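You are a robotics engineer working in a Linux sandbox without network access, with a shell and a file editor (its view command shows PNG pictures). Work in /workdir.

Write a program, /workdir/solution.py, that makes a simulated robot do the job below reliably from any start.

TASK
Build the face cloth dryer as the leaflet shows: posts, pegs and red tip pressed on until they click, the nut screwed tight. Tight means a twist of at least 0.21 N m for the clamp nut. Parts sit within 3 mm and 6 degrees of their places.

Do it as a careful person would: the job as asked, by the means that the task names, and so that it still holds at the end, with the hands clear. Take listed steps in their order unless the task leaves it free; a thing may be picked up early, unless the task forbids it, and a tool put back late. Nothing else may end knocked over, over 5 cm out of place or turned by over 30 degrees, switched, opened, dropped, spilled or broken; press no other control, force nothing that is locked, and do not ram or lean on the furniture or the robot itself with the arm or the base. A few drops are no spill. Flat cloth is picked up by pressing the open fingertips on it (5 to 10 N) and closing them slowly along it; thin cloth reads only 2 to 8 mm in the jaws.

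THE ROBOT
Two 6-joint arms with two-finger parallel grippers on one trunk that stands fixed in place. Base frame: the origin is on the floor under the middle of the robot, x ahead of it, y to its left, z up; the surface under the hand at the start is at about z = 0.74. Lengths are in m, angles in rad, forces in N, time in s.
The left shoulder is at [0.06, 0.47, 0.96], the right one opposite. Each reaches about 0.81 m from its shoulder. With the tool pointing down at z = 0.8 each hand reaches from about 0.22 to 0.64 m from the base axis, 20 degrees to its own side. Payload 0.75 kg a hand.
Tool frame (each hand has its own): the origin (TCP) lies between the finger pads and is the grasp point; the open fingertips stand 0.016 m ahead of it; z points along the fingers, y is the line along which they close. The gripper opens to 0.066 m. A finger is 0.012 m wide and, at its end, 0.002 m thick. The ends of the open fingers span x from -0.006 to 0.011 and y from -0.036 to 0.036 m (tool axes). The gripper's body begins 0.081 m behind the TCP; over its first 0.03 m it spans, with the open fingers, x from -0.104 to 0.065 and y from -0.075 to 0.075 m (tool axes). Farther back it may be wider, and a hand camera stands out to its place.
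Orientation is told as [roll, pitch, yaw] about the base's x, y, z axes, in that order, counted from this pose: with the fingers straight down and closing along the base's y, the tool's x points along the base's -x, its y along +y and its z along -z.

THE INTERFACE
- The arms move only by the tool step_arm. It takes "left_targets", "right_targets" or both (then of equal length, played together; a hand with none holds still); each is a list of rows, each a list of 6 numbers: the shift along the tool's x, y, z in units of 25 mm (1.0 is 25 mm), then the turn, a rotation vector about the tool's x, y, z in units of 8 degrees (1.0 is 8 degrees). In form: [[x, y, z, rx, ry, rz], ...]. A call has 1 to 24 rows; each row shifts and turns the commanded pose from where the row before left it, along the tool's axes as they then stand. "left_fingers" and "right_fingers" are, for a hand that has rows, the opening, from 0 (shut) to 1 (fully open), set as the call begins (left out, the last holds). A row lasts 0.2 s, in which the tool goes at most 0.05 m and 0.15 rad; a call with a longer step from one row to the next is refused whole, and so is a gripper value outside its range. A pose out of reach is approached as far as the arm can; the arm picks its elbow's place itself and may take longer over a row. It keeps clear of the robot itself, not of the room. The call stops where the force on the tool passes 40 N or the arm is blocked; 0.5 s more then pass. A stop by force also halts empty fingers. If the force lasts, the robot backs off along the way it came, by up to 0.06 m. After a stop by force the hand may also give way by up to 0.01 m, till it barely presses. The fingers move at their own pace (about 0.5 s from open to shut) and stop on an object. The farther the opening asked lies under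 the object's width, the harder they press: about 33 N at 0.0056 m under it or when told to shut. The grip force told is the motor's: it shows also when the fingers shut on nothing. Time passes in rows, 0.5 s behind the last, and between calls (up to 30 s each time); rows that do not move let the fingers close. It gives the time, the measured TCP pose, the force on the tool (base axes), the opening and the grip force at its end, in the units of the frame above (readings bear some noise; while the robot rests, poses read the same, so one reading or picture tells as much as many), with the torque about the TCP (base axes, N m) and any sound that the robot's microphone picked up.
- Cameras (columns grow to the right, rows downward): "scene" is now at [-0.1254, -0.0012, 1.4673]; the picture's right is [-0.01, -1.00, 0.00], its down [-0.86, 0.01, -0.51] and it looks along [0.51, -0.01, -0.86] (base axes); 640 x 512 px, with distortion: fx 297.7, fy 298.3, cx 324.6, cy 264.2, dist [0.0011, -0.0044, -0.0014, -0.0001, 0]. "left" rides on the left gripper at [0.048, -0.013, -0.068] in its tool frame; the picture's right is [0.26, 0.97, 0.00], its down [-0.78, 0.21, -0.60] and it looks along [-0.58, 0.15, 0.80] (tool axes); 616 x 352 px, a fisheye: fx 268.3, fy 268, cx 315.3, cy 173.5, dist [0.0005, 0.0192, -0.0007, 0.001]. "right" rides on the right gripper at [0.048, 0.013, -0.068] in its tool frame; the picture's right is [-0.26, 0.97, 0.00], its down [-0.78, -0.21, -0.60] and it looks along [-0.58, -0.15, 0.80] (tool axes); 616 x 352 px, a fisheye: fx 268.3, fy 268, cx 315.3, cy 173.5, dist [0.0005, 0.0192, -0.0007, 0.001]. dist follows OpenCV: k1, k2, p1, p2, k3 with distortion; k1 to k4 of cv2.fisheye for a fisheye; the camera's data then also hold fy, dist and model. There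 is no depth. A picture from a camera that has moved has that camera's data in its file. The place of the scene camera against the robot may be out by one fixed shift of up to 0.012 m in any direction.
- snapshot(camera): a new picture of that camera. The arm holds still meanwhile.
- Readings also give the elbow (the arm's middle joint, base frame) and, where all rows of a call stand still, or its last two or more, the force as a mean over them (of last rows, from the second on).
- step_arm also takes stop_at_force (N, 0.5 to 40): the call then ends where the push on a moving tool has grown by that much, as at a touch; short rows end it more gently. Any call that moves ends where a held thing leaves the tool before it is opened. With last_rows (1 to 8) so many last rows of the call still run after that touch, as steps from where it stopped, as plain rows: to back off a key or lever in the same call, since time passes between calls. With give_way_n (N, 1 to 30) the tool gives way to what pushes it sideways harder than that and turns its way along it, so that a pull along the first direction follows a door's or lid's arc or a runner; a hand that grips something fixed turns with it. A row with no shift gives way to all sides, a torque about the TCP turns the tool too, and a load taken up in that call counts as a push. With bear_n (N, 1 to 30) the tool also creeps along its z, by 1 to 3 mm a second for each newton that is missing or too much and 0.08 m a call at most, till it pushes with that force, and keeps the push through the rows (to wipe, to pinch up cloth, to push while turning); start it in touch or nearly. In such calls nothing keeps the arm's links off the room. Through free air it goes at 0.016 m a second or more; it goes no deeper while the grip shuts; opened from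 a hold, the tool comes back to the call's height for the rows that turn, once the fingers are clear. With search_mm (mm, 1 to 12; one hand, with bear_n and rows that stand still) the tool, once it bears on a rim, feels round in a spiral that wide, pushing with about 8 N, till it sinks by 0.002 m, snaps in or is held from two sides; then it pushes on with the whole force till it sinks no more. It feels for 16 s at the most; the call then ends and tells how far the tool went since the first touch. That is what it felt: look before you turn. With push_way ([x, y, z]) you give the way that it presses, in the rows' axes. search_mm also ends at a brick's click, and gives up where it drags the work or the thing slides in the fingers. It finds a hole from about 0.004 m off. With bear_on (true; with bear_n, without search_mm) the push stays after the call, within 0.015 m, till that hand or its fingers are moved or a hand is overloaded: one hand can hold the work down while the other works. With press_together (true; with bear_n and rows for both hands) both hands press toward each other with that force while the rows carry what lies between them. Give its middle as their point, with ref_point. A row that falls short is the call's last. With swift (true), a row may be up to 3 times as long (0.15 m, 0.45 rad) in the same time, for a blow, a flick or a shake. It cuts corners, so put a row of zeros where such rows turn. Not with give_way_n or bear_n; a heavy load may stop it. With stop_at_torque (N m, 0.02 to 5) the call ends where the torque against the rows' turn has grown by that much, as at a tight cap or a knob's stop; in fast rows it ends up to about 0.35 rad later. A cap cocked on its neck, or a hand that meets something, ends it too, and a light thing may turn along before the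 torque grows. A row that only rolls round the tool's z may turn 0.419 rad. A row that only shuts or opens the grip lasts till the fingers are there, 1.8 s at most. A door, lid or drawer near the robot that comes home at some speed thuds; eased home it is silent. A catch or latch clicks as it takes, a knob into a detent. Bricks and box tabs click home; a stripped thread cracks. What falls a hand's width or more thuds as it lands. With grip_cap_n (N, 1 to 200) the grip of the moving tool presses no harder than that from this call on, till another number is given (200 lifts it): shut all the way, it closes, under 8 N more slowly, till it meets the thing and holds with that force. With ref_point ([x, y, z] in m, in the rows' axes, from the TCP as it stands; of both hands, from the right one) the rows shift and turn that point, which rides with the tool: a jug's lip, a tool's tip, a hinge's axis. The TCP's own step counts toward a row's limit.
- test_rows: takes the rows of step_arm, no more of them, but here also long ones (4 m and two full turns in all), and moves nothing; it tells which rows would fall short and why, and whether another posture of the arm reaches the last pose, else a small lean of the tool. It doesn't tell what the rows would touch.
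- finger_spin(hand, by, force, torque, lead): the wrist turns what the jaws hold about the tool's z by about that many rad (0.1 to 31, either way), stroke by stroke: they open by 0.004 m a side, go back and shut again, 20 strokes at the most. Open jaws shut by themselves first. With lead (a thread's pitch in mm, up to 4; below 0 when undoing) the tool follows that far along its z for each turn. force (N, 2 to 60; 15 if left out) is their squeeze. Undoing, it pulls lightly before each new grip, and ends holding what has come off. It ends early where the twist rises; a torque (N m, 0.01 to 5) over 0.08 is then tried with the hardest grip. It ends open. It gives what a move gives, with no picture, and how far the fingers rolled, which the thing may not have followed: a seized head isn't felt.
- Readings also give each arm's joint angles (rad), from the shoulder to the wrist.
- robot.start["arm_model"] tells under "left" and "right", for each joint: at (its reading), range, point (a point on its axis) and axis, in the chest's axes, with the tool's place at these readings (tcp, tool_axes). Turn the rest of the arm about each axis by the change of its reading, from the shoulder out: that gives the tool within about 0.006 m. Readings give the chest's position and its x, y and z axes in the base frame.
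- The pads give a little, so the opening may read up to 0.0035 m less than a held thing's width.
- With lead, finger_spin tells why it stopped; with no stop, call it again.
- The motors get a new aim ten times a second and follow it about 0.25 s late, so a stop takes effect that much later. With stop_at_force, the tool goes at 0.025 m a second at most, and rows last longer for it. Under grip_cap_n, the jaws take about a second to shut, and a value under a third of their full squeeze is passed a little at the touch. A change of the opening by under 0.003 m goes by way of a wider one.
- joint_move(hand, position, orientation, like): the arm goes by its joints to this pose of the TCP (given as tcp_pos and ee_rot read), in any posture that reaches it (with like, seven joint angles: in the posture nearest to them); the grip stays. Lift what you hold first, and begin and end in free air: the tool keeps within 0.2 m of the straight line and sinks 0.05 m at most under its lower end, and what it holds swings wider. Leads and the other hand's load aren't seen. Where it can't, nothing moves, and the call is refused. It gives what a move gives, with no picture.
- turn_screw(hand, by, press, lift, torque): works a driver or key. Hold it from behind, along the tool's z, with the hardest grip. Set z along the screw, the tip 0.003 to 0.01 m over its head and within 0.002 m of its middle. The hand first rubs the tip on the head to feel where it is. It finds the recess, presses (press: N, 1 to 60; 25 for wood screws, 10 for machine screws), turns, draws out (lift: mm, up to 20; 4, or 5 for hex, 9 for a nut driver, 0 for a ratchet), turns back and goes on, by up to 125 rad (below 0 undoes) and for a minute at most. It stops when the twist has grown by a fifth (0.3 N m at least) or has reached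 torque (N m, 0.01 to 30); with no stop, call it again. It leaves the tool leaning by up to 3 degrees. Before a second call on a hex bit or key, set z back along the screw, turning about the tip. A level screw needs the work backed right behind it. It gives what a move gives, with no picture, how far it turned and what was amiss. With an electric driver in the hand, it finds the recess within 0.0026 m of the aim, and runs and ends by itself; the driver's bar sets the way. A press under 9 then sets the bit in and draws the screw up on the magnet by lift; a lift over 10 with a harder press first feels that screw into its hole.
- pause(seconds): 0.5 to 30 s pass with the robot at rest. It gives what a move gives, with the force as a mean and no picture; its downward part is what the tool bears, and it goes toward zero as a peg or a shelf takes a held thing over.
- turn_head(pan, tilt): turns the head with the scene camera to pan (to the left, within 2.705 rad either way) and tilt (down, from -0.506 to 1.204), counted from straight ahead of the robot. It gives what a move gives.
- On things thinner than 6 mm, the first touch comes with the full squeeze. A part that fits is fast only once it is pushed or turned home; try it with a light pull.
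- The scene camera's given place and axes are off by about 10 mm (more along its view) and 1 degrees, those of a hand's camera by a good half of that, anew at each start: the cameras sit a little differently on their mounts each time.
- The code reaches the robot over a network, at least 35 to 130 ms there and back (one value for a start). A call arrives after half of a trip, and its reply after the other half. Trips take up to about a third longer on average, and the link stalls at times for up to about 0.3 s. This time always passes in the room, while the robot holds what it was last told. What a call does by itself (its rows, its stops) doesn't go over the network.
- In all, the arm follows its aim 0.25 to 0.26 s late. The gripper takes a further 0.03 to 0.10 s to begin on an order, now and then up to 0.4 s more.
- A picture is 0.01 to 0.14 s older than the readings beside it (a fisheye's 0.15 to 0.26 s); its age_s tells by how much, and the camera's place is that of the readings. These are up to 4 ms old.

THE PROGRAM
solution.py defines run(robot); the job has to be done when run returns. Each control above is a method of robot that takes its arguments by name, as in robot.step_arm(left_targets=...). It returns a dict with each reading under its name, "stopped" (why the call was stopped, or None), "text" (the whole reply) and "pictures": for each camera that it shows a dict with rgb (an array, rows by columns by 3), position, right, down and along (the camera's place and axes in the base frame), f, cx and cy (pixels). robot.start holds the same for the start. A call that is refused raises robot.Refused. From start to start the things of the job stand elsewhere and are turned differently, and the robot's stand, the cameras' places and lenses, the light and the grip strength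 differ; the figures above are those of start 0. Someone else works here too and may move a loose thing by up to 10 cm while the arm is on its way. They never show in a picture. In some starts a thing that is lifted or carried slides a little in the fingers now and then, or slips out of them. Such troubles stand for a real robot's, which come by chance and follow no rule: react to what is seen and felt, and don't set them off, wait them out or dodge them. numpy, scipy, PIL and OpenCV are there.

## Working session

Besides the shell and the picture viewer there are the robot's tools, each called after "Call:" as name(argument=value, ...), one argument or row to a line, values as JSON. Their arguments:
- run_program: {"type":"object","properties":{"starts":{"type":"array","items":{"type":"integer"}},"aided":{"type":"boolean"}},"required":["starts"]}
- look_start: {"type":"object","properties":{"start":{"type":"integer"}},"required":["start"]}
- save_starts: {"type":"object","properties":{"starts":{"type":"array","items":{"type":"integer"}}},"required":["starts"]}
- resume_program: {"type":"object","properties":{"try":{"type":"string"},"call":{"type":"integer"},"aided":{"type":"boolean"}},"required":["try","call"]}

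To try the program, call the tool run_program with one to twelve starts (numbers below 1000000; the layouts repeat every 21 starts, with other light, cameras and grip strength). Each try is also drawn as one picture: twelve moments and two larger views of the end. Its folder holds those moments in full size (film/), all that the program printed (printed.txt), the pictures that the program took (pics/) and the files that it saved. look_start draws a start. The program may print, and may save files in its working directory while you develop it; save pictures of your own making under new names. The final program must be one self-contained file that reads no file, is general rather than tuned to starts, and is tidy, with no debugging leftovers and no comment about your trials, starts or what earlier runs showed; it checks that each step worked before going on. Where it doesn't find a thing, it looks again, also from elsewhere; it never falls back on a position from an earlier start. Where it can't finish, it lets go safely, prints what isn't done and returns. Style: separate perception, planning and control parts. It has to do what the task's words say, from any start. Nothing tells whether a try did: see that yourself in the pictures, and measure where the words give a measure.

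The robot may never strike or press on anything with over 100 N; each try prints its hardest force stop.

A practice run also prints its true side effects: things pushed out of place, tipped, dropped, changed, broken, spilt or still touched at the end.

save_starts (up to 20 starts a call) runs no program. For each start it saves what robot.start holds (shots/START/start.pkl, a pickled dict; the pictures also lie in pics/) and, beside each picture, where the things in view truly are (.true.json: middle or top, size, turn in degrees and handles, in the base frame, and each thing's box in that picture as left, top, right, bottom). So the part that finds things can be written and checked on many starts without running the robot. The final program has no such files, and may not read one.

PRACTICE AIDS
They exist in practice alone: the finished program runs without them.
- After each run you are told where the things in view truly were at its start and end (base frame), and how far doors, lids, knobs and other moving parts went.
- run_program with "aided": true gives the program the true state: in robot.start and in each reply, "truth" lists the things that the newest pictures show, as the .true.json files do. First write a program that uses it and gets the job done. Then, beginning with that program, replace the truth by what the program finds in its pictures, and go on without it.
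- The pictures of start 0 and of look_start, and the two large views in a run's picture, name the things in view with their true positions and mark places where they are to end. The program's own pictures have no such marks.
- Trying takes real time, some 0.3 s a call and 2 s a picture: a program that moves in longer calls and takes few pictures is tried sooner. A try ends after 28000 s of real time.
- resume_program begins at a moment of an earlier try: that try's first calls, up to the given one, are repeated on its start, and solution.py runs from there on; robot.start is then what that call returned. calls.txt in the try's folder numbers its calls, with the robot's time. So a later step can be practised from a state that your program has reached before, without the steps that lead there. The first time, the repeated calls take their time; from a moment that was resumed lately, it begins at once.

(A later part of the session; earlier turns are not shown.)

```bash
cd /workdir; grep -n "lookalikes" -B2 -A14 src/a_geometry.py | sed -n 1,80p; grep -n "def arm_shape" -A22 src/c_shapes.py; grep -n "def peg_shape" -A22 src/c_shapes.py; cat src/g_parts.py
```

```text
297-
298-    @cached_property
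299:    def lookalikes(self):
300-        """Changes of pose, none at first, that leave most of its outline where it is."""
301-        if self.spine is not None:
302-            return [self.spine @ frame(rz(k * np.pi / 4) @ rx(flip)) @ inv(self.spine) for flip in (0, np.pi) for k in range(8)]
303-        return [frame(rz(k * np.pi / 9)) for k in range(3 if self.symmetry == 6 else 1)]
304-
305-    def differs(self, A, B):
306-        """Whether two poses put the shape in clearly different places."""
307-        if np.linalg.norm(apply(A, self.middle) - apply(B, self.middle)) > 5 * MM:
308-            return True
309-        turn = np.linalg.norm(offset(A, B)[3:]) if self.symmetry else angle_between(A[:3, 2], B[:3, 2])
310-        return turn > (0.15 if self.symmetry == 6 else 0.4)
311-
312-    def hides(self, points, eye, margin=-0.25 * MM):
313-        """Which points the solids, grown by the margin, hide from the eye."""
77:def arm_shape():
78-    """A bar with a tenon under its inner end and a pin on its outer end."""
79-    s = Shape(1.2, spine=frame(ry(np.pi / 2), np.array([47.3, 0, 4.85]) * MM))
80-    s.spigot(lambda inset: rectangle(inset - 5.425, 5.425 - inset, inset - 4.875, 4.875 - inset), 0, -15.9, 1.0, 1.0)
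81-    s.cylinder(3.3, 9.7, 20.6, 0.7, rims=(1,), at=shift(94.4))
82-    s.spacing = 2.5
83-    s.prism(rectangle(-5.2, 99.8, -4.3, 4.3), 0, 9.7, 0.2)
84-    return s.done()
85-
86-
87-def peg_shape():
88-    """A socket for the arm's pin, with two jaws beside it."""
89-    s = Shape(1.3, spine=shift(15.9 * MM, 0, -3.9 * MM))
90-    s.cylinder(7.5, 0, 13.7, 0.1)
91-    s.circle(3.9, 0, -1, hole=True)
92-    s.block(6, 11.9, -3, 3, 2, 11.7)
93-    s.spacing = 1.8
94-    for side in (1, -1):
95-        sections = ((-35.7, 0.2, 4.5), (-3.9, 2.0, 6.15), (27.9, 5.1, 7.8))
96-        s.loft([(z, rectangle(*sorted([side * a, side * b]), -5.15, 5.15)) for z, a, b in sections], at=shift(15.9))
97-    return s.done()
98-
99-
87:def peg_shape():
88-    """A socket for the arm's pin, with two jaws beside it."""
89-    s = Shape(1.3, spine=shift(15.9 * MM, 0, -3.9 * MM))
90-    s.cylinder(7.5, 0, 13.7, 0.1)
91-    s.circle(3.9, 0, -1, hole=True)
92-    s.block(6, 11.9, -3, 3, 2, 11.7)
93-    s.spacing = 1.8
94-    for side in (1, -1):
95-        sections = ((-35.7, 0.2, 4.5), (-3.9, 2.0, 6.15), (27.9, 5.1, 7.8))
96-        s.loft([(z, rectangle(*sorted([side * a, side * b]), -5.15, 5.15)) for z, a, b in sections], at=shift(15.9))
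97-    return s.done()
98-
99-
100-def short_post_shape():
101-    s = Shape(1.5, symmetry=6)
102-    s.spigot(lambda inset: hexagon(14 - 2 * inset), 22, 0, 1.5, 1.5)
103-    s.spigot(lambda inset: hexagon(12 - 2 * inset), 117, 133, 1.5, 1.5)
104-    s.spacing = 2.5
105-    s.prism(hexagon(19), 22, 117)
106-    return s.done()
107-
108-
109-def threaded_post_shape():


# ======================================================================
# Planning: the parts, how they are held and where they go
# ======================================================================

def pinch(centre, closing, width, tilts, depths, lever=0.0, along=None):
    """Grasps that close on a spot, with the tool tilted about the closing line from pointing down.

    Depths tell how far the fingertips reach past the spot, in mm. The lever tells, in mm, how far a
    push along the joint's axis passes the grip; it is None where the grip is unfit for joining.
    """
    down = along if along is not None else -EZ if abs(closing[2]) < 0.5 else EX
    grasps = []
    for tilt, depth, flip in product(tilts, depths, (1, -1)):
        z, y = rot(np.multiply(closing, tilt * DEG)) @ down, np.multiply(closing, flip)
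        pose = frame(np.c_[np.cross(y, z), y, z], np.multiply(centre, MM)) @ shift(*(EZ * depth * MM - FINGERTIP))
        flaw = np.inf if lever is None else lever / 30 + 0.25 * (1 + z[2])
        grasps.append((pose, width * MM, 0.5 * ramp(depth, 5, 0) ** 2, flaw))
    return grasps


def round_pinch(height, width, depths, turns=1):
    return [grasp for k in range(turns) for grasp in
            pinch((0, 0, height), rz(k * np.pi / 3 / turns) @ EY, width, (0, 10, 20, 30, 40, 50, 60), depths)]


ALL_ROUND = range(0, 360, 15)


def leaning_pinch(centre, closing, along, width, height):
    """Weak grasps on the edges of a bar, for when the tool has to lean across it."""
    grasps = []
    for lean in np.array([-22, -12, 12, 22]) * DEG:
        across = width * np.cos(lean) + height * abs(np.sin(lean))
        grasps += [(pose, wide, 0.5 + 2 * abs(lean), flaw) for pose, wide, _, flaw in
                   pinch(centre, rot(along * lean) @ closing, across, ALL_ROUND, (0,), lever=None, along=along)]
    return grasps


def corner_pinch(centre, closing, width):
    """Shallow grasps with a corner of the fingertips, on a bar that lies on its side, for when the tool has to lean far along it."""
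    return [grasp for lean, depth in ((35, -0.6), (45, -1.8), (54, -3.2)) for grasp in
            pinch(centre, closing, width, (lean, -lean, 180 + lean, 180 - lean), (depth,), lever=None, along=EY)]


def arm_grasps():
    grasps = pinch((1, 0, 5), EY, 8.6, ALL_ROUND, (1, 3.5), lever=1)
    for x in (18, 32, 46, 60, 74, 84):
        grasps += pinch((x, 0, 5), EY, 8.6, ALL_ROUND, (1, 3.5), lever=None)
        grasps += pinch((x, 0, 5), EZ, 9.9, ALL_ROUND, (1, 3), lever=x if x < 40 else None)
    grasps += pinch((0, 0, -8), EY, 9.6, ALL_ROUND, (1, 3.5), lever=None) + pinch((0, 0, -9), EX, 11.1, ALL_ROUND, (1, 3.5), lever=None)
    grasps += pinch((94.4, 0, 16.5), EX, 6.6, ALL_ROUND, (0.5, 2.5), lever=None)
    grasps += [grasp for x in (18, 32, 48, 64, 80) for grasp in corner_pinch((x, 0, 5), EZ, 9.9)]
    return grasps + [grasp for x in (20, 48, 76) for grasp in leaning_pinch((x, 0, 5), EZ, EX, 9.9, 8.6)]


def peg_grasps():
    """The dryer leans away under a push on its arm, and so pitches a peg that is held only by the sides of its socket."""
    grasps = pinch((0, 0, 8), EY, 14.9, ALL_ROUND, (1, 4), lever=90) + pinch((7.6, 0, 8), EX, 30.3, ALL_ROUND, (1, 4), lever=3)
    for z, thick in ((-27, 9.8), (-16, 11)):
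        grasps += pinch((16, 0, z), EX, thick, ALL_ROUND, (1, 4), lever=None) + corner_pinch((16, 0, z), EX, thick)
        grasps += pinch((16, 0, z), EY, 10.4, ALL_ROUND, (1, 4), lever=None)
    grasps += pinch((16, 0, 22), EX, 15, ALL_ROUND, (1, 4), lever=None) + pinch((-1, 0, 6.85), EZ, 13.7, ALL_ROUND, (1, 3), lever=None)
    return grasps + leaning_pinch((16, 0, -18), EX, EZ, 11, 10.3)


def nut_grasps():
    """Only grips along the wrist's axis can turn it; at a pinch, the same hand may set it on a little aslant."""
    aslant = [(*grasp[:3], 2.5 if 0.9 < -grasp[0][2, 2] < 0.99 else np.inf) for grasp in round_pinch(8.5, 31, (1.5, 4))]
    return aslant + [(pose @ shift(FINGERTIP[0]), *rest) for pose, *rest in pinch((0, 0, 8.5), EY, 31, (0,), (5,))]


def post_grasps(heights):
    return [grasp for z in heights for grasp in pinch((0, 0, z), EX, 19, range(0, 105, 15), (7,), lever=z / 15)]


class Kind:
    """A sort of part. It meets its counterpart at `entry` over its seat and is clear of it at `clear`.

    One that is `raked` has no top to press on, and is dragged from behind.
    """

    GAP = 4.5 * MM

    def __init__(self, shape, colour, grasps, entry=0.0, clear=None, clicks=False, stands=True, raked=False, spare=20, slack=2.5):
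        self.shape, self.colour, self.clicks, self.stands, self.raked = shape, colour, clicks, stands, raked
        self.entry, self.clear = entry * MM, (clear or entry) * MM
        self.lift, self.slack = self.clear + spare * MM, slack * MM
        self.cloud = Cloud(np.vstack(shape.skins(max(2.5 * MM, shape.radius / 14))), 0.0)
        poses, widths, weakness, flaws = (np.array(column) for column in zip(*grasps))
        fits = self._fits(poses, widths)
        self.grips, self.widths, self.weakness, self.flaws = poses[fits], widths[fits], weakness[fits], flaws[fits]
        self.partners = {}

    def _fits(self, poses, widths):
        """Whether the fingers can come round the part to each pose and close to that width."""
        itself = [Body("", self.shape, pose=np.eye(4))]
        fits = gripper_room(poses, widths + 2 * MM, itself) > -0.5 * MM
        for back in (0, 0.012, 0.03):
            fits[fits] = gripper_room(poses[fits] @ shift(z=-back), widths[fits] + 2 * self.GAP, itself) > 2 * MM
        return fits

    @cached_property
    def approaches(self):
        """The ways to take the part from the table: tool frames, widths, costs and the grips that they end in.

        Beside the grips themselves, the fingers may straddle a bar askew: it swings into line as they close.
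        """
        ways = [(self.grips, self.widths, self.weakness, np.arange(len(self.grips)))]
        if self.shape.spine is not None:
            tips, steep = apply_each(self.grips, FINGERTIP), np.abs(self.grips[:, 1, 2])
            on_spine = apply(inv(self.shape.spine), tips)
            across = np.abs(self.grips[:, :3, 1] @ self.shape.spine[:3, 2]) < 0.1
            plain = (np.linalg.norm(on_spine[:, :2], axis=1) < 2 * MM) & across & (steep > 0.55) & (steep < 0.9)
            for angle in np.array([-52, -40, -25, 25, 40, 52]) * DEG:
                left = np.flatnonzero(plain)
                for width in np.arange(16, 57, 4) * MM:
                    poses = np.array([shift(*tips[i]) @ frame(ry(angle), ry(angle) @ -tips[i]) @ self.grips[i] for i in left]).reshape(-1, 4, 4)
                    fits = self._fits(poses, np.full(len(left), width))
                    ways.append((poses[fits], np.full(fits.sum(), width), self.weakness[left[fits]] + 0.5 + abs(angle), left[fits]))
                    left = left[~fits]
        return [np.concatenate(column) for column in zip(*ways)]

    def flaw_of(self, grip):
        """The flaw of the listed grip that is most like this one."""
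        grips = (self.shape.copies[:, None] @ self.grips).reshape(-1, 4, 4)
        apart = np.linalg.norm(apply_each(grips, FINGERTIP) - apply(grip, FINGERTIP), axis=1) / 0.03
        return self.flaws[np.argmin(apart + np.linalg.norm(grips[:, :3, :3] - grip[:3, :3], axis=(1, 2))) % len(self.grips)]


class Part(Body):
    def __init__(self, name, kind):
        super().__init__(name, kind.shape, kind.colour)
        self.kind = kind
        self.parent = self.seat = self.last_seen = self.fault = None
        self.failures = self.doubts = self.setbacks = 0

    def lose(self):
        self.last_seen, self.pose, self.parent = self.middle, None, None


def make_parts():
    """The parts by name."""
    kinds = {
        "foot": Kind(foot_shape(), "dark", round_pinch(24, 29.2, (8,), 4)),
        "dish": Kind(dish_shape(), "teal", round_pinch(13, 39.5, (2, 4, 5.2)), 24),
        "short post": Kind(short_post_shape(), None, post_grasps((50, 75, 100)), 22, clicks=True, stands=False),
        "coupler": Kind(coupler_shape(), "teal", round_pinch(22, 26.8, (7,), 4), 16, clicks=True),
        "threaded post": Kind(threaded_post_shape(), None, post_grasps((40, 62, 84)), 16, clicks=True, stands=False),
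        "hub": Kind(hub_shape(), "white", round_pinch(29, 28, (3, 6), 4), 34.4, 70.4),
        "arm": Kind(arm_shape(), "teal", arm_grasps(), 15.9, stands=False),
        "cover": Kind(cover_shape(), "white", round_pinch(10, 36.4, (2.5, 5)), 30.1, 39.4, slack=4),
        "nut": Kind(nut_shape(), "dark", nut_grasps(), 23.4, spare=13),
        "red tip": Kind(tip_shape(), "red", round_pinch(9, 17, (2, 5)), 8.6, clicks=True),
        "peg": Kind(peg_shape(), "yellow", peg_grasps(), 10.9, clicks=True, stands=False, raked=True),
    }
    return {name: [Part(name, kind) for _ in range(6 if name in ("arm", "peg") else 1)] for name, kind in kinds.items()}


# The leaflet's steps: each part, the part that it goes on, and its seats there.
STEPS = [
    ("dish", "foot", [shift(z=12 * MM)]),
    ("short post", "foot", [shift(z=14 * MM)]),
    ("coupler", "short post", [shift(z=117 * MM)]),
    ("threaded post", "coupler", [shift(z=22 * MM)]),
    ("hub", "threaded post", [shift(z=91.6 * MM)]),
    ("arm", "hub", [frame(rz(k * np.pi / 3)) @ shift(28.3 * MM, 0, 20 * MM) for k in range(6)]),
    ("cover", "threaded post", [shift(z=122.6 * MM)]),
    ("nut", "threaded post", [shift(z=138.6 * MM)]),
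    ("red tip", "threaded post", [shift(z=153.6 * MM)]),
    ("peg", "arm", [shift(94.4 * MM, 0, 9.7 * MM)]),
]
```

```bash
cd /workdir; sed -n 95,473p src/h_planner.py
```

```text
class Choices:
    """For each grip of a kind, the cheapest way to take it up or to set it down with one hand."""

    def __init__(self, hand, poses, costs, postures, gaps):
        """costs, postures and gaps have a row for each pose of the part and a column for each grip."""
        self.hand, self.which = hand, costs.argmin(0)
        column = np.arange(costs.shape[1])
        self.poses, self.costs = poses[self.which], costs[self.which, column]
        self.postures, self.gaps = postures[self.which, column], gaps[self.which, column]


class Planner:
    HOVER, LIFT, BACK = 55 * MM, 35 * MM, 35 * MM
    HANDOVER, REGRASP = 0.9, 1.2

    def __init__(self, world, rng):
        self.world, self.rng = world, rng

    def _choices(self, hand, poses, grips, widths, lift, back, rate, exact=False):
        """Rate all reachable pairs of pose and grip, with the fingers well apart or, failing that, less.

        Exact moves need a well bent wrist.
        """
        tools = (poses[:, None] @ grips).reshape(-1, 4, 4)
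        widths = np.tile(widths, len(poses))
        postures, strain = hand.postures(tools, raised(tools, lift), tools @ shift(z=-back))
        strain = strain + 1.5 * exact * ramp(np.abs(postures[:, 4]), 0.6, 0.25)
        live = np.flatnonzero(np.isfinite(strain) & (apply_each(tools, EZ * -0.14)[:, 2] > self.world.height + 0.04))
        tall = self.world.obstacles(*(part for part in self.world.loose() if part.colour or part in (hand.load, hand.other.load)))
        for step in (0, back / 2, back):
            live = live[hand.link_room(hand.nearest(tools[live] @ shift(z=-step), postures[live]), tall, 5 * MM) > 0]
        costs, gaps = np.full(len(tools), np.inf), np.zeros(len(tools))
        for gap, extra in ((Kind.GAP, 0.0), (2.3 * MM, 0.5)):
            cost = strain[live] + extra + rate(tools[live], widths[live], gap)
            better = cost < costs[live]
            costs[live[better]], gaps[live[better]] = cost[better], gap
            live = live[cost > strain[live] + 0.5]
        shape = (len(poses), len(grips))
        return Choices(hand, poses, costs.reshape(shape), postures.reshape(*shape, 6), gaps.reshape(shape))

    @staticmethod
    def _rate(checks, cost=0.0):
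        """Add penalties for lack of room to a cost. Each check: tools, openings, obstacles, least and ample room, weight."""
        cost = cost + np.zeros(len(checks[0][0]))
        for tools, openings, obstacles, least, ample, weight in checks:
            live = np.flatnonzero(np.isfinite(cost))
            room = gripper_room(tools[live], openings[live], obstacles, ample)
            cost[live] += np.where(room > least, weight * ramp(room, ample, least) ** 2, np.inf)
        return cost

    def pickings(self, hand, part, pose=None):
        """The ways to pick the part up from where it lies, or from another pose."""
        kind, pose = part.kind, part.pose if pose is None else pose
        loose = self.world.loose(part)
        firm = self.world.obstacles(part, *loose)

        def rate(tools, widths, gap):
            wide = widths + 2 * gap
            return self._rate([(tools, wide, firm, 0.6 * MM, 1.2 * MM, 0.2), (tools, widths, firm, 0.4 * MM, 0.5 * MM, 0),
                               (tools @ shift(z=-5 * MM), wide, firm, 0.6 * MM, 4 * MM, 1),
                               (tools, wide, loose, -3 * MM, 3 * MM, 3), (tools, widths, loose, -3 * MM, 1 * MM, 2)] +
                              [(trip, wide, firm + loose, -1 * MM, 4 * MM, 1) for trip in
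                               (tools @ shift(z=-15 * MM), tools @ shift(z=-30 * MM), raised(tools, 15 * MM))] +
                              [(trip, wide, firm + loose, 4 * MM, 10 * MM, 0.5) for trip in
                               (tools @ shift(z=-self.HOVER), raised(tools, self.LIFT))])

        tools, widths, costs, _ = kind.approaches
        choices = self._choices(hand, pose @ kind.shape.copies, tools, widths, self.LIFT, self.HOVER, rate)
        under_another = kind.cloud.room(raised(pose, 6 * MM)[None], loose, 0.0)[0] < -1.5 * MM
        choices.costs += costs + 2.0 * under_another
        return choices

    def placings(self, hand, part, goals, joining, held=False):
        """The ways to join the part, or to put it down, at any of the goals; for the grip in hand or for all."""
        kind, obstacles = part.kind, self.world.obstacles(part)
        if held:
            grips, widths, flaws = hand.grip[None], np.array([hand.width]), np.array([kind.flaw_of(hand.grip)])
        else:
            grips, widths, flaws = kind.grips, kind.widths, kind.flaws + 0.5 * kind.weakness
        flaws = flaws if joining else np.zeros(len(grips))
        lift = kind.lift if joining else self.LIFT
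        least, ample = (1.5 * MM, 6 * MM) if joining else (-1 * MM, 0)

        def rate(tools, widths, gap):
            wide = widths + 2 * gap
            return self._rate([(tools, wide, obstacles, least, ample, 0.6)] +
                              [(trip, wide, obstacles, 2 * MM, 6 * MM, 0.4) for trip in
                               (tools @ shift(z=-15 * MM), raised(tools, lift / 2))] +
                              [(trip, wide, obstacles, 4 * MM, 10 * MM, 0.4) for trip in
                               (tools @ shift(z=-self.BACK), raised(tools, lift))])

        poses = (np.array(goals)[:, None] @ kind.shape.copies).reshape(-1, 4, 4)
        usable = np.where(np.isfinite(flaws)[:, None, None], grips, np.nan)
        choices = self._choices(hand, poses, usable, widths, lift, self.BACK, rate, exact=joining)
        choices.costs += flaws
        choices.which //= len(kind.shape.copies)
        return choices

    @staticmethod
    def partners(kind, grip, width):
        """For each grip of the kind, the cost of sharing the part with this one, and the best copy of it."""
        grips = (kind.shape.copies[:, None] @ kind.grips).reshape(-1, 4, 4)
        wide = np.tile(kind.widths + 2 * kind.GAP, len(kind.shape.copies))
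        cost = np.where(grips[:, :3, 2] @ grip[:3, 2] < 0.5, 0.0, np.inf)
        for mine, theirs in ((0, 0), (0, 0.025), (0.025, 0)):
            live = np.flatnonzero(np.isfinite(cost))
            room = gripper_room(grips[live] @ shift(z=-theirs), wide[live],
                                gripper_bodies(grip @ shift(z=-mine), width + 2 * kind.GAP), 12 * MM)
            cost[live] = np.maximum(cost[live], np.where(room > 4 * MM, 0.6 * ramp(room, 12 * MM, 4 * MM), np.inf))
        cost = cost.reshape(-1, len(kind.grips))
        return cost.min(0), cost.argmin(0)

    def prospects(self, part, goals):
        """For each hand and grip, the cost of joining the part with at most 0, 1, 2 and 3 handovers on the way."""
        kind, hands = part.kind, self.world.hands
        levels = [{hand: self.placings(hand, part, goals, joining=True).costs for hand in hands}]
        for _ in range(0 if kind.stands else 3):
            level = {hand: costs.copy() for hand, costs in levels[-1].items()}
            for hand in hands:
                onward = levels[-1][hand.other] + kind.weakness
                for i in varied(kind.grips, onward, 14):
                    if i not in kind.partners:
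                        kind.partners[i] = self.partners(kind, kind.grips[i], kind.widths[i])[0]
                    np.minimum(level[hand], self.HANDOVER + kind.partners[i] + onward[i], out=level[hand])
            levels.append(level)
        return levels

    def best_pick(self, parts, onward, poses=None):
        """Of all parts, hands and grips the cheapest, counting the way onward: cost, part, choices, grip."""
        options = [(np.inf, None, None, None)]
        for part, pose in zip(parts, poses or [None] * len(parts)):
            for hand in self.world.hands:
                if np.isfinite(onward[hand]).any():
                    choices = self.pickings(hand, part, pose)
                    total = choices.costs + onward[hand][part.kind.approaches[3]] + part.failures * self.rng.random(len(choices.costs)) * 0.5
                    options.append((total.min() + 0.3 * part.failures, part, choices, total.argmin()))
        return min(options, key=lambda option: option[0])

    def ways_to_lie(self, hand):
        """Lists of turns in which to put the held part down: as it is best taken again, flat anyhow, and as low as the grip allows."""
        shape = hand.load.shape
        yield None
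        if not hand.load.kind.stands:
            corners, turns = np.vstack(shape.corners) - shape.middle, Rotation.random(600, self.rng).as_matrix()
            yield [R for R in shape.rests if np.ptp(corners @ R[2]) < 1.1 * shape.radius]
            for steep in (0.65, 0.9):
                yield sorted(turns[turns[:, 2] @ hand.grip[:3, 2] < -steep], key=lambda R: np.ptp(corners @ R[2]))[:3]

    def spots(self, part, rate, keep_off=(), lying=None):
        """For one free place after another, best first by their rating, the poses in which the part may rest there."""
        world, shape, cloud = self.world, part.shape, part.kind.cloud
        boards = [world.board, world.rack]
        others = world.things(part, *boards) + list(keep_off)
        places = apply(world.table.pose, grid([0.03, 0.05 + shape.radius, 0], [0.5, 1.08 - shape.radius, 0], 0.012).reshape(-1, 3))
        places[:, 2] = ground_at(places, boards, world.height)
        room = np.min([body.shape.distance(apply(inv(body.pose), places + EZ * height))
                       for body in others for height in (4 * MM, 12 * MM)], 0)
        score = np.where(room > 0.02, rate(places) + 0.5 * ramp(room - shape.radius, 0.045, 0), np.inf)
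        corners = np.vstack(shape.corners) - shape.middle
        lying = lying or (shape.rests[:1] if part.kind.stands else shape.rests[1:3])
        turns = [rz(yaw) @ R for R in lying for yaw in np.arange(0, 360, 30 if shape.symmetry == 1 else 360) * DEG]
        rests = np.array([frame(R, -EZ * (corners @ R[2]).min()) for R in turns])
        outlines = corners @ rests[:, :3, :3].transpose(0, 2, 1) * (1 + 8 * MM / shape.radius)
        for i in np.argsort(score)[:np.isfinite(score).sum()]:
            if np.isfinite(score[i]):
                around = places[i] + outlines
                level = (ground_at(around, boards, world.height) == places[i, 2]) & (around[..., 0] > world.front_edge + 0.01)
                poses = shift(*places[i]) @ rests[level.all(1)] @ shift(*-shape.middle)
                poses = poses[cloud.room(raised(poses, 8 * MM), boards, 8 * MM) > 7 * MM]
                poses = poses[cloud.room(poses, others, 15 * MM) > 14 * MM]
                if len(poses):
                    score[np.linalg.norm(places - places[i], axis=1) < 0.04] = np.inf
                    yield list(poses)

    def handy_spots(self, part, hand, site, keep_off=(), lying=None):
        """Free places that are easy for this hand, not far from the part and not near the dryer's site or the table's edge."""
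        def rate(places):
            from_site, from_part = (np.linalg.norm((places - point)[:, :2], axis=1) for point in (site, part.middle))
            at_edge = ramp(places[:, 0] - self.world.front_edge - part.shape.radius, 0.06, 0) * (3 if lying else 0.5)
            return 8 * np.abs(hand.reach(places) - 0.42) + 2 * ramp(from_site, 0.3, 0.1) + from_part + at_edge

        return self.spots(part, rate, keep_off, lying)

    def best_move(self, part, poses):
        """The cheapest way for one hand to take the part to one of these poses: cost, choices, grip."""
        ends = {hand: self.placings(hand, part, poses, joining=False).costs for hand in self.world.hands}
        imagined, self.world.imagined = self.world.imagined, []
        cost, _, choices, i = self.best_pick([part], ends)
        self.world.imagined = imagined
        return cost, choices, i

    def ferry_spots(self, part, onward):
        """Free places, best first, from which a hand can take the part onward; and what that costs."""
        receiver = min(onward, key=lambda hand: onward[hand].min())
        near_part = receiver.reach(part.middle) < 0.7

        def rate(places):
            far = [hand.reach(places) for hand in (receiver, receiver.other)]
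            return 3 * ramp(far[0], 0.48, 0.75) ** 2 + (0.2 if near_part else 2) * ramp(far[1], 0.5, 0.75) ** 2

        spots = list(islice(self.spots(part, rate), 8))
        costs = [self.best_pick([part], onward, poses[:1])[0] for poses in spots]
        return [(costs[i], spots[i]) for i in np.argsort(costs) if np.isfinite(costs[i])]

    def _drag_ways(self, part, limit):
        """Free straight ways to drag a part, best first by the cost of taking it at their end, which is under the limit."""
        world, cloud, others = self.world, part.kind.cloud, self.world.things(part) + [self.world.wall]
        ways = np.array([[*way, 0] for length in (0.03, 0.055, 0.09) for way in regular(24, length)])
        stations = np.array([shift(*way * share + EZ * 3 * MM) for way in ways for share in np.linspace(0, 1, 8)]) @ part.pose
        room = cloud.room(stations, others, 2.5 * MM).reshape(len(ways), -1)
        ways = ways[(room.min(1) > room[:, 0] - MM) & (part.middle[0] + ways[:, 0] > world.front_edge + part.shape.radius)]
        reach = np.min([hand.reach(part.middle + ways) for hand in world.hands], 0)
        best = np.argsort(np.abs(reach - 0.45))[:10]
        anyhow = {hand: np.zeros(len(part.kind.grips)) for hand in world.hands}
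        costs = np.array([min(self.best_pick([part], anyhow, [shift(*way) @ part.pose])[0], 3) for way in ways[best]])
        return [ways[best[i]] for i in np.argsort(costs + 10 * np.abs(reach[best] - 0.45)) if costs[i] < limit]

    def _drag_spots(self, part, way, behind, count):
        """Random places for the fingertips to begin a drag: on the ground behind the part, or on its top."""
        skin = apply(part.pose, part.kind.cloud.points.reshape(-1, 3))
        spine = part.pose @ (shift(*part.shape.middle) if part.shape.spine is None else part.shape.spine)
        if behind:
            spots = part.middle - unit(way) * self.rng.uniform(0.3, 1.3, (count, 1)) * part.shape.radius
            spots[:, 2] = ground_at(spots, self.world.things(), self.world.height) + 3.5 * MM
        else:
            spots = apply(spine, EZ * self.rng.uniform(-0.3, 0.3, (count, 1)) * part.shape.radius)
            spots -= unit(way) * (6 if part.kind.raked else 3) * MM
            spots[:, 2] = skin[np.argsort(np.linalg.norm(skin[:, :2] - spine[:2, 3], axis=1))[:len(skin) // 5], 2].max()
        return spots

    def dragging(self, part, limit=np.inf, count=3000):
        """How to drag a part with the shut fingertips: hand, posture, tool and way; or None."""
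        hand, obstacles = min(self.world.hands, key=lambda hand: hand.reach(part.middle)), self.world.obstacles(part)
        shut = np.zeros(count)
        for behind, way in product([True] * part.kind.raked + [False], self._drag_ways(part, limit)):
            spots = self._drag_spots(part, way, behind, count)
            tools = self._pointing(hand, spots, [-0.8, -1.1, -np.pi], [0.8, 0, np.pi])
            tools[:, :3, 3] = spots - tools[:, :3, :3] @ FINGERTIP + np.abs(tools[:, 2, :1]) * EZ * 5 * MM
            stations = [shift(*way * share) @ tools for share in (0, 0.5, 1)]
            postures, costs = hand.postures(*stations, raised(tools, self.LIFT), raised(stations[-1], self.LIFT))
            costs = costs + behind * (30 * np.linalg.norm(spots - part.middle, axis=1) + 0.5 * np.abs(tools[:, :3, 0] @ unit(way)))
            checks = [(station, shut, obstacles, 1.5 * MM, 8 * MM, 0.5) for station in stations]
            costs = self._rate(checks + behind * [(tools, shut, [part], 0.5 * MM, 3 * MM, 0.3)], costs)
            costs[hand.link_room(np.nan_to_num(postures), obstacles, 5 * MM) <= 0] = np.inf
            if np.isfinite(costs.min()):
                return hand, postures[costs.argmin()], tools[costs.argmin()], way
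        return None

    def meeting(self, giver, grip, count=12000):
        """Postures of both hands for a handover to this grip, or None."""
        world, taker, part = self.world, giver.other, giver.load
        poses = np.tile(np.eye(4), (count, 1, 1))
        poses[:, :3, :3] = Rotation.random(count, self.rng).as_matrix()
        poses[:, :3, 3] = self.rng.uniform([world.front_edge + 0.1, -0.25, world.height + 0.1],
                                           [world.front_edge + 0.28, 0.25, world.height + 0.52], (count, 3))
        poses = poses @ shift(*-part.shape.middle)
        mine, theirs = poses @ giver.grip, poses @ grip
        (given, cost), (taken, strain) = (hand.postures(tools, tools @ shift(z=-self.HOVER))
                                          for hand, tools in ((giver, mine), (taker, theirs)))
        cost = cost + strain + 1.5 * poses[:, 2, 3] + 0.05 * np.abs(given - giver.joints).max(1)
        order, obstacles = np.argsort(np.nan_to_num(cost, nan=np.inf))[:np.isfinite(cost).sum()], world.obstacles(part)
        for first in range(0, len(order), 300):
            best = order[first:first + 300]
            for hand, q in ((giver, given), (taker, taken)):
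                best = best[hand.room(q[best], obstacles, 31 * MM) > 30 * MM]
            for i in best:
                if min(giver.link_room(given[i], taker.bodies(taken[i]), 0.02)[0],
                       taker.link_room(taken[i], giver.bodies(given[i]), 0.02)[0]) > 0.01:
                    return given[i], taken[i]
        return None

    def _pointing(self, hand, targets, low, high):
        """Randomly turned tool frames; their yaw counts from the bearing of each target, their pitch from straight down."""
        bearing = np.arctan2(*(targets - hand.shoulder)[:, 1::-1].T)
        angles = self.rng.uniform(low, high, (len(targets), 3)) + bearing[:, None] * EX
        tools = np.tile(np.eye(4), (len(targets), 1, 1))
        tools[:, :3, :3] = Rotation.from_euler("ZYZ", angles + [0, np.pi, 0]).as_matrix()
        return tools

    def views(self, hand, targets, distances, elevations, obstacles, margin):
        """Random free postures, one try for each target, from which the camera looks at it; and their strain."""
        mount = hand.rig.mount
        tools = self._pointing(hand, targets, [-1.3, -1.7, -np.pi], [1.3, 0.5, np.pi])
        sight = tools[:, :3, :3] @ mount[:3, :3] @ unit([0, -0.2, 1])
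        eyes = targets - sight * self.rng.uniform(*distances, (len(targets), 1))
        tools[:, :3, 3] = eyes - tools[:, :3, :3] @ mount[:3, 3]
        steep = np.arcsin(-sight[:, 2]) / DEG
        postures, strain = hand.postures(tools[(steep > elevations[0]) & (steep < elevations[1])])
        postures, strain = postures[np.isfinite(strain)], strain[np.isfinite(strain)]
        free = hand.room(postures, obstacles, margin + MM) > margin
        return postures[free], strain[free]

    def best_view(self, hand, points, blockers, obstacles, eye, depth):
        """A posture from which the camera sees most of these points, across the sight from another eye; or None."""
        middle = points.mean(0)
        near = 0.1 + np.ptp(points, axis=0).max() / 3
        postures, strain = self.views(hand, np.tile(middle, (1200, 1)), (near, near + depth), (10, 60), obstacles, 22 * MM)
        eyes = (hand.tools(postures) @ hand.rig.mount)[:, :3, 3]
        cost = 0.4 * strain + 0.12 * np.abs(postures - hand.joints).max(1) + 4 * np.linalg.norm(eyes - middle, axis=1)
        cost += 0.8 * (unit(eyes - middle) @ unit(eye - middle)) ** 2
        best = np.argsort(cost)[:40]
        hidden = np.array([hidden_share(points, eyes[i], blockers) for i in best])
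        return postures[best[np.argmin(cost[best] + 2 * hidden)]] if len(best) else None

    def survey_views(self, hands, lenses, cells, count, obstacles):
        """For each hand a round of varied postures; together they see each cell from several sides."""
        options, near = [], min(0.1 + np.ptp(cells, axis=0).max() / 2, 0.26)
        for hand in hands:
            targets = cells[self.rng.integers(len(cells), size=1500)]
            postures, strain = self.views(hand, targets, (0.77 * near, 0.33), (42, 80), obstacles, 30 * MM)
            for q, cost, camera in list(zip(postures, strain, hand.tools(postures) @ hand.rig.mount))[:250]:
                seen, lens = apply(inv(camera), cells), lenses[hand]
                sharp = np.minimum(1, (near / np.linalg.norm(seen, axis=1)) ** 2.5)
                options.append((hand, q, cost, camera, lens.lookup(lens.clear, lens.pixels(seen)) * sharp))
        rounds, covering = {hand: [] for hand in hands}, np.zeros(len(cells))
        if not options:
            return rounds
        sights, turns = np.array([o[4] for o in options]), np.array([o[3][:3, :3] for o in options])
        appeal = np.exp(-0.4 * np.array([o[2] for o in options]))
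        for _ in range(count):
            best = np.argmax(appeal * (np.exp(-covering / 1.5) * (1 - np.exp(-sights / 1.5))).sum(1))
            hand, q = options[best][:2]
            rounds[hand].append(q)
            covering += sights[best]
            alike = ramp((turns * turns[best]).sum((1, 2)), 1.8, 3)
            appeal *= np.where([o[0] is hand for o in options], 0.9 - 0.45 * alike, 1)
        return {hand: shortest_round(hand.joints, postures) for hand, postures in rounds.items()}

    def foot_site(self, lenience):
        """Where the foot should stand, or may stay: one hand must reach straight down onto the nut, and the other come near."""
        world = self.world
        left, right = world.board.middle[1], world.rack.middle[1]
        places = grid([world.front_edge + 0.055, right, 0], [0.65, left, 0], 2 * MM).reshape(-1, 3) + EZ * world.height
        places = np.vstack([places, world.foot.pose[:3, 3]])
        reach = np.sort([hand.reach(places) for hand in world.hands], 0)
        cost = np.maximum(reach[0, :, None] - [0.475, 0.495, 0.52], 0) @ [12, 60, 90] + 2 * reach[1] - 0.7 * (places[:, 1] > 0)
        cost += np.maximum(world.front_edge + [0.09, 0.07, 0.045] - places[:, :1], 0) @ [20, 50, 300]
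        for board in (world.board, world.rack):
            beside = np.abs(apply(inv(board.pose), places[:-1]) - board.shape.middle) - (board.shape.high - board.shape.middle)
            cost[:-1] += np.where(np.linalg.norm(np.maximum(beside[:, :2], 0), axis=1) > 0.088, 0, 50)
        cost[-1] -= lenience
        return places[cost.argmin()]

    def crown_pose(self):
        """The threaded post, which is round, turned so that the crown on it leaves no peg's place hard to reach."""
        world, seats = self.world, {name: seats[0] for name, _, seats in STEPS}
        poses = [world.parts["threaded post"][0].pose @ frame(rz(turn)) for turn in np.arange(0, 360, 10) * DEG]
        costs = [min(self.placings(hand, world.parts["peg"][0], [pose @ seats["hub"] @ seats["arm"] @ seats["peg"]], True).costs.min()
                     for hand in world.hands) for pose in poses]
        worst = np.minimum(costs, 5).reshape(6, -1).max(0)
        return poses[np.argmin(2 * worst + np.roll(worst, 1) + np.roll(worst, -1))]


def varied(grips, costs, count):
    """The indices of some cheap grips that differ from each other."""
    costs, chosen = costs.copy(), []
    while len(chosen) < count and np.isfinite(costs.min()):
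        i = costs.argmin()
        chosen.append(i)
        apart = np.linalg.norm(grips[:, :3, 2] - grips[i, :3, 2], axis=1) + np.linalg.norm(grips[:, :3, 3] - grips[i, :3, 3], axis=1) / 0.04
        costs += 0.3 * ramp(apart, 0.9, 0.2)
        costs[i] = np.inf
    return chosen


def shortest_round(start, postures):
    """The postures in an order that keeps the way from the start short."""
    ordered, left = [start], list(postures)
    while left:
        ordered.append(left.pop(int(np.argmin([np.abs(q - ordered[-1]).max() for q in left]))))
    return ordered[1:]


def hidden_share(points, eye, blockers):
    hidden = np.zeros(len(points), bool)
    for body in blockers:
        back = inv(body.pose)
        hidden |= body.shape.hides(apply(back, points), apply(back, eye))
    return hidden.mean()
```

```bash
cd /workdir; sed -n 125,342p src/a_geometry.py; cat dev/harness.py | sed -n 1,140p
```

```text
def thinned(points, spacing):
    """The points in their order, without those that lie too near an earlier one."""
    tree, free = cKDTree(points), np.ones(len(points), bool)
    kept = []
    for i in range(len(points)):
        if free[i]:
            kept.append(i)
            free[tree.query_ball_point(points[i], spacing)] = False
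    return points[kept]


class Shape:
    """A rigid body as convex solids and as samples along its edges. It is built in mm."""

    def __init__(self, spacing=1.5, symmetry=1, spine=None):
        """symmetry: how many turns about its z look alike, 0 if round. spine: a frame along its main bar."""
        self.spacing, self.symmetry, self.spine = spacing, symmetry, spine
        self.corners = []
        self.planes = []
        self._samples = []

    def _add(self, at, centre, tangent, first, second, fillet, kind):
        """kind: 0 an edge between two faces, 1 a hole's rim, 2 and 3 the flanks of a cylinder."""
        centre = np.atleast_2d(centre)
        R = at[:3, :3]
        columns = [apply(at, centre) * MM]
        columns += [np.broadcast_to(v, centre.shape) @ R.T for v in (tangent, first, second)]
        columns += [np.full((len(centre), 1), value) for value in (fillet * MM, kind)]
        self._samples.append(np.hstack(columns))

    def _count(self, length):
        return max(2, int(round(length / self.spacing)))

    def edge(self, a, b, first, second, fillet=0.0, kind=0, at=np.eye(4)):
        a, b, first, second = np.array(a, float), np.array(b, float), unit(first), unit(second)
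        n = self._count(np.linalg.norm(b - a))
        along = (np.arange(n)[:, None] + 0.75) / (n + 0.5)
        inward = fillet * (first + second) / (1 + first @ second)
        self._add(at, a + along * (b - a) - inward, unit(b - a), first, second, fillet, kind)

    def solid(self, corners, at=np.eye(4)):
        corners = apply(at, corners) * MM
        self.corners.append(corners)
        box = np.c_[np.vstack([np.eye(3), -np.eye(3)]), np.r_[-corners.max(0), corners.min(0)]]
        self.planes.append(np.unique(np.vstack([ConvexHull(corners).equations, box]).round(7) + 0.0, axis=0))

    def loft(self, sections, fillet=0.0, rims=(-1, 1), at=np.eye(4)):
        """A bar through level convex anticlockwise polygons, each with its z, from the bottom up."""
        rings = [np.c_[polygon, np.full(len(polygon), z)] for z, polygon in sections]
        sides = [unit(np.cross(np.roll(a, -1, 0) - a, b - a)) for a, b in zip(rings, rings[1:])]
        for a, b, faces in zip(rings, rings[1:], sides):
            for i in range(len(a) if b[0, 2] - a[0, 2] > 3 else 0):
                self.edge(a[i], b[i], faces[i - 1], faces[i], fillet, at=at)
            self.solid(np.vstack([a, b]), at)
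        ends = [np.tile(way * EZ, (len(rings[0]), 1)) if way in rims else faces for way, faces in ((-1, sides[0]), (1, sides[-1]))]
        for ring, below, above in zip(rings, ends[:1] + sides, sides + ends[1:]):
            for i in range(len(ring) if below[0] @ above[0] < 0.95 else 0):
                self.edge(ring[i - 1], ring[i], below[i - 1], above[i - 1], fillet, at=at)

    def prism(self, polygon, z0, z1, fillet=0.0, at=np.eye(4)):
        self.loft([(z0, polygon), (z1, polygon)], fillet, at=at)

    def spigot(self, outline, root, end, lead_in, taper, fillet=0.0):
        """A bar from its root to a tapered end; outline gives its polygon for an inset."""
        way = int(np.sign(end - root))
        self.loft([(root, outline(0)), (end - way * lead_in, outline(0)), (end, outline(taper))][::way], fillet, (way,))

    def block(self, x0, x1, y0, y1, z0, z1):
        self.solid([[*p, z] for p in rectangle(x0, x1, y0, y1) for z in (z0, z1)])

    def circle(self, radius, z, way, fillet=0.0, hole=False, at=np.eye(4)):
        n = max(12, self._count(2 * np.pi * radius))
        out = np.c_[regular(n, 1.0), np.zeros(n)]
        centre = out * (radius - fillet) + EZ * (z - way * fillet)
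        self._add(at, centre, np.cross(EZ, out), way * EZ, -out if hole else out, fillet, int(hole))

    def cylinder(self, radius, z0, z1, fillet=0.0, rims=(-1, 1), filled=True, at=np.eye(4)):
        for way in rims:
            self.circle(radius, z1 if way > 0 else z0, way, fillet, at=at)
        n = self._count(z1 - z0)
        axis = EZ * (z0 + (z1 - z0) * (np.arange(n)[:, None] + 0.75) / (n + 0.5))
        for kind in (2, 3):
            self._add(at, axis, EZ, EX, EX, radius, kind)
        if filled:
            ring = regular(16 if radius < 20 else 28, radius)
            self.solid([[*p, z] for p in ring for z in (z0, z1)], at)

    def opening(self, polygon, z, way=1, at=np.eye(4)):
        """The rim of a polygonal hole in a level face."""
        for a, b in zip(polygon, np.roll(polygon, -1, 0)):
            self.edge([*a, z], [*b, z], way * EZ, [a[1] - b[1], b[0] - a[0], 0], kind=1, at=at)

    def include(self, other, pose):
        """Take in all of another shape, at a pose given in metres."""
        at = frame(pose[:3, :3], pose[:3, 3] / MM)
        self._add(at, other.centre / MM, other.tangent, other.first, other.second, other.fillet[:, None] / MM, other.kind[:, None])
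        for corners in other.corners:
            self.solid(corners / MM, at)

    def done(self):
        rows = np.vstack(self._samples)
        self.centre, self.tangent, self.first, self.second = (rows[:, i:i + 3] for i in (0, 3, 6, 9))
        self.fillet, self.kind = rows[:, 12], rows[:, 13].astype(int)
        every = np.vstack(self.corners)
        self.low, self.high = every.min(0), every.max(0)
        self.middle = (self.low + self.high) / 2
        self.radius = np.linalg.norm(every - self.middle, axis=1).max()
        self.all_planes = np.vstack(self.planes)
        self.starts = np.cumsum([0] + [len(p) for p in self.planes[:-1]])
        return self

    def skins(self, spacing):
        """For each solid, points about this far apart all over its surface."""
        skins = []
        for corners, planes in zip(self.corners, self.planes):
            points = []
            for a, b, c in corners[ConvexHull(corners).simplices]:
                n = int(max(np.linalg.norm([b - a, c - b, a - c], axis=1)) / spacing * 2) + 1
                u, v = np.array([(i, j) for i in range(n + 1) for j in range(n + 1 - i)]).T / n
                points.append(a + u[:, None] * (b - a) + v[:, None] * (c - a))
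            points = np.vstack(points)
            on_faces = (points @ planes[:, :3].T + planes[:, 3] > -1e-6).sum(1)
            skins.append(thinned(points[np.argsort(-on_faces, kind="stable")], 0.8 * spacing))
        return skins

    @cached_property
    def coarse_skins(self):
        return self.skins(max(3 * MM, self.radius / 7))

    @cached_property
    def probes(self):
        """Points just inside the shape and points well outside it, counted from its middle."""
        rng = np.random.default_rng(0)
        inner = []
        for skin in self.skins(max(2 * MM, self.radius / 20)):
            towards = skin.mean(0) - skin
            skin = skin + unit(towards) * np.minimum(1.5 * MM, np.linalg.norm(towards, axis=1, keepdims=True))
            inner.append(skin[rng.permutation(len(skin))[:max(2, int(2.5 * len(skin) ** 0.5 / len(self.corners) ** 0.3))]])
        gap = 3.5 * MM + self.radius / 20
        around = rng.uniform(self.low - 2 * gap, self.high + 2 * gap, (4000, 3))
        shell = around[np.abs(self.distance(around) - gap) < 1 * MM][:40]
        return np.vstack(inner) - self.middle, shell - self.middle

    @cached_property
    def rests(self):
        """Rotations in which it may rest: upright first, then on the widest faces of its hull."""
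        hull = ConvexHull(np.vstack(self.corners))
        a, b, c = hull.points[hull.simplices].transpose(1, 0, 2)
        downs = [-EZ]
        for i in np.argsort(-np.linalg.norm(np.cross(b - a, c - a), axis=1)):
            if len(downs) < 8 and all(angle_between(hull.equations[i, :3], down) > 0.45 for down in downs):
                downs.append(hull.equations[i, :3])
        return np.array([turn_onto(down, -EZ) for down in downs])

    @cached_property
    def turn_scale(self):
        """For each axis, the turn that moves the far corners by one metre."""
        half = (self.high - self.low) / 2
        return 1 / np.sqrt((half ** 2).sum() - half ** 2)

    @cached_property
    def least_shadow(self):
        x, y, z = np.sort(self.high - self.low)
        return min(x * y, ConvexHull(np.vstack(self.corners)).volume / z * 2)

    @cached_property
    def copies(self):
        """The turns about its z that leave it looking the same."""
        count = self.symmetry or 24
        return np.array([frame(rz(2 * np.pi * k / count)) for k in range(count)])

    @cached_property
    def lookalikes(self):
        """Changes of pose, none at first, that leave most of its outline where it is."""
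        if self.spine is not None:
            return [self.spine @ frame(rz(k * np.pi / 4) @ rx(flip)) @ inv(self.spine) for flip in (0, np.pi) for k in range(8)]
        return [frame(rz(k * np.pi / 9)) for k in range(3 if self.symmetry == 6 else 1)]

    def differs(self, A, B):
        """Whether two poses put the shape in clearly different places."""
        if np.linalg.norm(apply(A, self.middle) - apply(B, self.middle)) > 5 * MM:
            return True
        turn = np.linalg.norm(offset(A, B)[3:]) if self.symmetry else angle_between(A[:3, 2], B[:3, 2])
        return turn > (0.15 if self.symmetry == 6 else 0.4)

    def hides(self, points, eye, margin=-0.25 * MM):
        """Which points the solids, grown by the margin, hide from the eye."""
        normals, depth = self.all_planes[:, :3], self.all_planes[:, 3] - margin
        at_point, at_eye = points @ normals.T + depth, normals @ eye + depth
        slope = at_eye - at_point
        crossing = -at_point / np.where(np.abs(slope) < 1e-12, 1e-12, slope)
        enter = np.maximum.reduceat(np.where(slope < 0, crossing, 0.0), self.starts, axis=1)
        leave = np.minimum.reduceat(np.where(slope >= 0, crossing, 1.0), self.starts, axis=1)
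        return (np.maximum(enter, 0) < np.minimum(leave, 1)).any(1)

    def distance(self, points):
        """A lower bound of each point's distance from the solids; below 0 inside."""
        result = np.full(len(points), np.inf)
        for planes in self.planes:
            np.minimum(result, (planes[:, :3] @ points.T + planes[:, 3:]).max(0), out=result)
        return result

    def edges_from(self, eye):
        """All samples as seen from the eye: points, outward ways, and which are seen, on the outline."""
        sight = unit(eye - self.centre)
        faces_a = np.einsum("ij,ij->i", self.first, sight)
        faces_b = np.einsum("ij,ij->i", self.second, sight)
        across = unit(np.cross(self.tangent, sight))
        between = unit(self.first + self.second)
        flank, rim = self.kind >= 2, self.kind == 1
        side = np.where(flank, 5 - 2 * self.kind, np.sign(np.einsum("ij,ij->i", across, between)))
        outline = flank | ((faces_a > 0) != (faces_b > 0))
        seen = np.where(rim, faces_a > 0.08, flank | (faces_a > 0) | (faces_b > 0))
        outward = np.where((outline & ~rim)[:, None], across * side[:, None], between)
        points = self.centre + outward * self.fillet[:, None]
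        return points, np.where(rim[:, None], self.second, outward), seen, outline & ~rim
"""dev: runs the Builder with logging, checkpoints and resume"""
import sys; sys.path.insert(0,'/workdir/dev')
import os; os.environ['OPENBLAS_NUM_THREADS']='1'
import core, traceback
from core import *
cv2.setNumThreads(1)
class Counter(Log):
    n=0; B=None
    def __getattr__(s,name):
        f=Log.__getattr__(s,name)
        def g(**k):
            s.n+=1; r=f(**k)
            if s.B: pickle.dump((s.n,[(v.aim,v.aim_known) for v in s.B.servos.values()]),s._a); s._a.flush()
            return r
        return g
def state(B):
    W=B.world; parts=[p for ps in W.parts.values() for p in ps]
    return dict(parts=[(p.name,p.pose,parts.index(p.parent) if p.parent else None,p.seat,p.failures) for p in parts],flags=(W.surveyed,W.foot_placed),bias=[list(B.link.biases[h]) for h in W.hands],
        fix=[b.pose for b in (W.table,W.board,W.rack,W.leaflet)],edge=W.front_edge,
        hands=[(h.rig.nominal_mount,h.rig.chain.shoulder,h.rig.errors,h.rig.white,parts.index(h.load) if h.load else None,h.grip,h.width,B.servos[h].aim,B.servos[h].aim_known,h.joints,h.opening) for h in W.hands])
def restore(B,S):
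    W=B.world; parts=[p for ps in W.parts.values() for p in ps]
    for p,(n,T,par,seat,f) in zip(parts,S['parts']): p.pose,p.parent,p.seat,p.failures=T,None if par is None else parts[par],seat,f
    for b,T in zip((W.table,W.board,W.rack,W.leaflet),S['fix']): b.pose=T
    W.set_table(W.table.pose); W.surveyed,W.foot_placed=S.get('flags',(True,True))
    for h,b in zip(W.hands,S.get('bias',[])): B.link.biases[h]=list(b)
    for h,x in zip(W.hands,S['hands']):
        h.rig.nominal_mount,h.rig.chain.shoulder,h.rig.errors,h.rig.white,l,h.grip,h.width,B.servos[h].aim,B.servos[h].aim_known,h.joints,h.opening=x; h.load=None if l is None else parts[l]
        B.scout.lenses[h].refresh()
class Fake:
    Refused=Exception
    def __init__(s,start): s.start=start
def offline(d,tag):
    S=pickle.load(open(f'{d}/ck_{tag}.pkl','rb')); B=Builder(Fake(S['start'])); restore(B,S); return B
def begin(robot,ck=None):
    robot=Counter(robot); out=open('notes.txt','w',buffering=1)
    core.note=lambda *w:print('[%d %.0fs %.0fc]'%(robot.n,robot.last['time'],time.process_time()),*w,file=out)
    core.print=lambda *w,**k:core.note('!!',*w)
    S=ck and pickle.load(open(ck,'rb'))
    if S: robot.start=S['start']; robot.n=S['n']
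    open('n0','w').write(str(robot.n)); B=Builder(robot)
    if S: restore(B,S)
    robot.B=B; robot._a=open('aims.pkl','wb')
    def save(tag): pickle.dump(dict(state(B),start=robot.start,n=robot.n),open(f'ck_{tag}.pkl','wb')); core.note('CHECK',tag)
    B.save=save; fits=open('fits.pkl','wb'); m=B.scout.measure
    def measure(pictures,doubts,**k):
        before=state(B); r=m(pictures,doubts,**k); parts=[p for ps in B.world.parts.values() for p in ps]
        pickle.dump(dict(n=robot.n,before=before,after=state(B),doubts={parts.index(b.members[0]):c for b,c in doubts.items()},groups={parts.index(b.members[0]):([parts.index(m) for m in b.members],b.pose) for b in doubts if b not in parts},k=k,pics=[([h.rig for h in B.world.hands].index(p.rig),p.joints_read,p.opening,p.jitter) for p in pictures],r=r),fits); fits.flush(); return r
    B.scout.measure=measure
    return B
class Halt(BaseException): pass
def stages(robot,ck=None,until=None,limit=2600,skip=(),few=False):
    """run the job from a checkpoint, saving one after each step"""
    B=begin(robot,ck); W=B.world; step=B.next_step; core.STEPS[:]=[s for s in STEPS if s[0] not in skip]
    if few:
        core.STEPS[5]=('arm','hub',STEPS[5][2][::3]); o=W.open_steps
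        W.open_steps=lambda:[(n,q) for n,p in o() for q in [[x for x in p if n!='peg' or x[0].parent]] if q]
    def next_step():
        if B.link.reading['time']>limit: raise Halt('time')
        name='survey' if not W.surveyed else 'foot' if not W.foot_placed else W.open_steps()[0][0] if W.open_steps() else None
        try: r=step()
        except Trouble: B.save('trouble%d'%B.link.robot.n); raise
        if name:
            tag=name.replace(' ','')+(str(sum(p.parent is not None for p in W.parts[name])) if name not in ('survey','foot') else ''); B.save(tag)
            if tag==until: raise Halt('until')
        return r
    B.next_step=next_step
    try: B.build()
    except Halt as e: core.note('HALT',e)
    except Exception: core.note(traceback.format_exc()); print(traceback.format_exc()[-200:])
    print('open:',[(n,len(p)) for n,p in W.open_steps()][:2])
    return B
```

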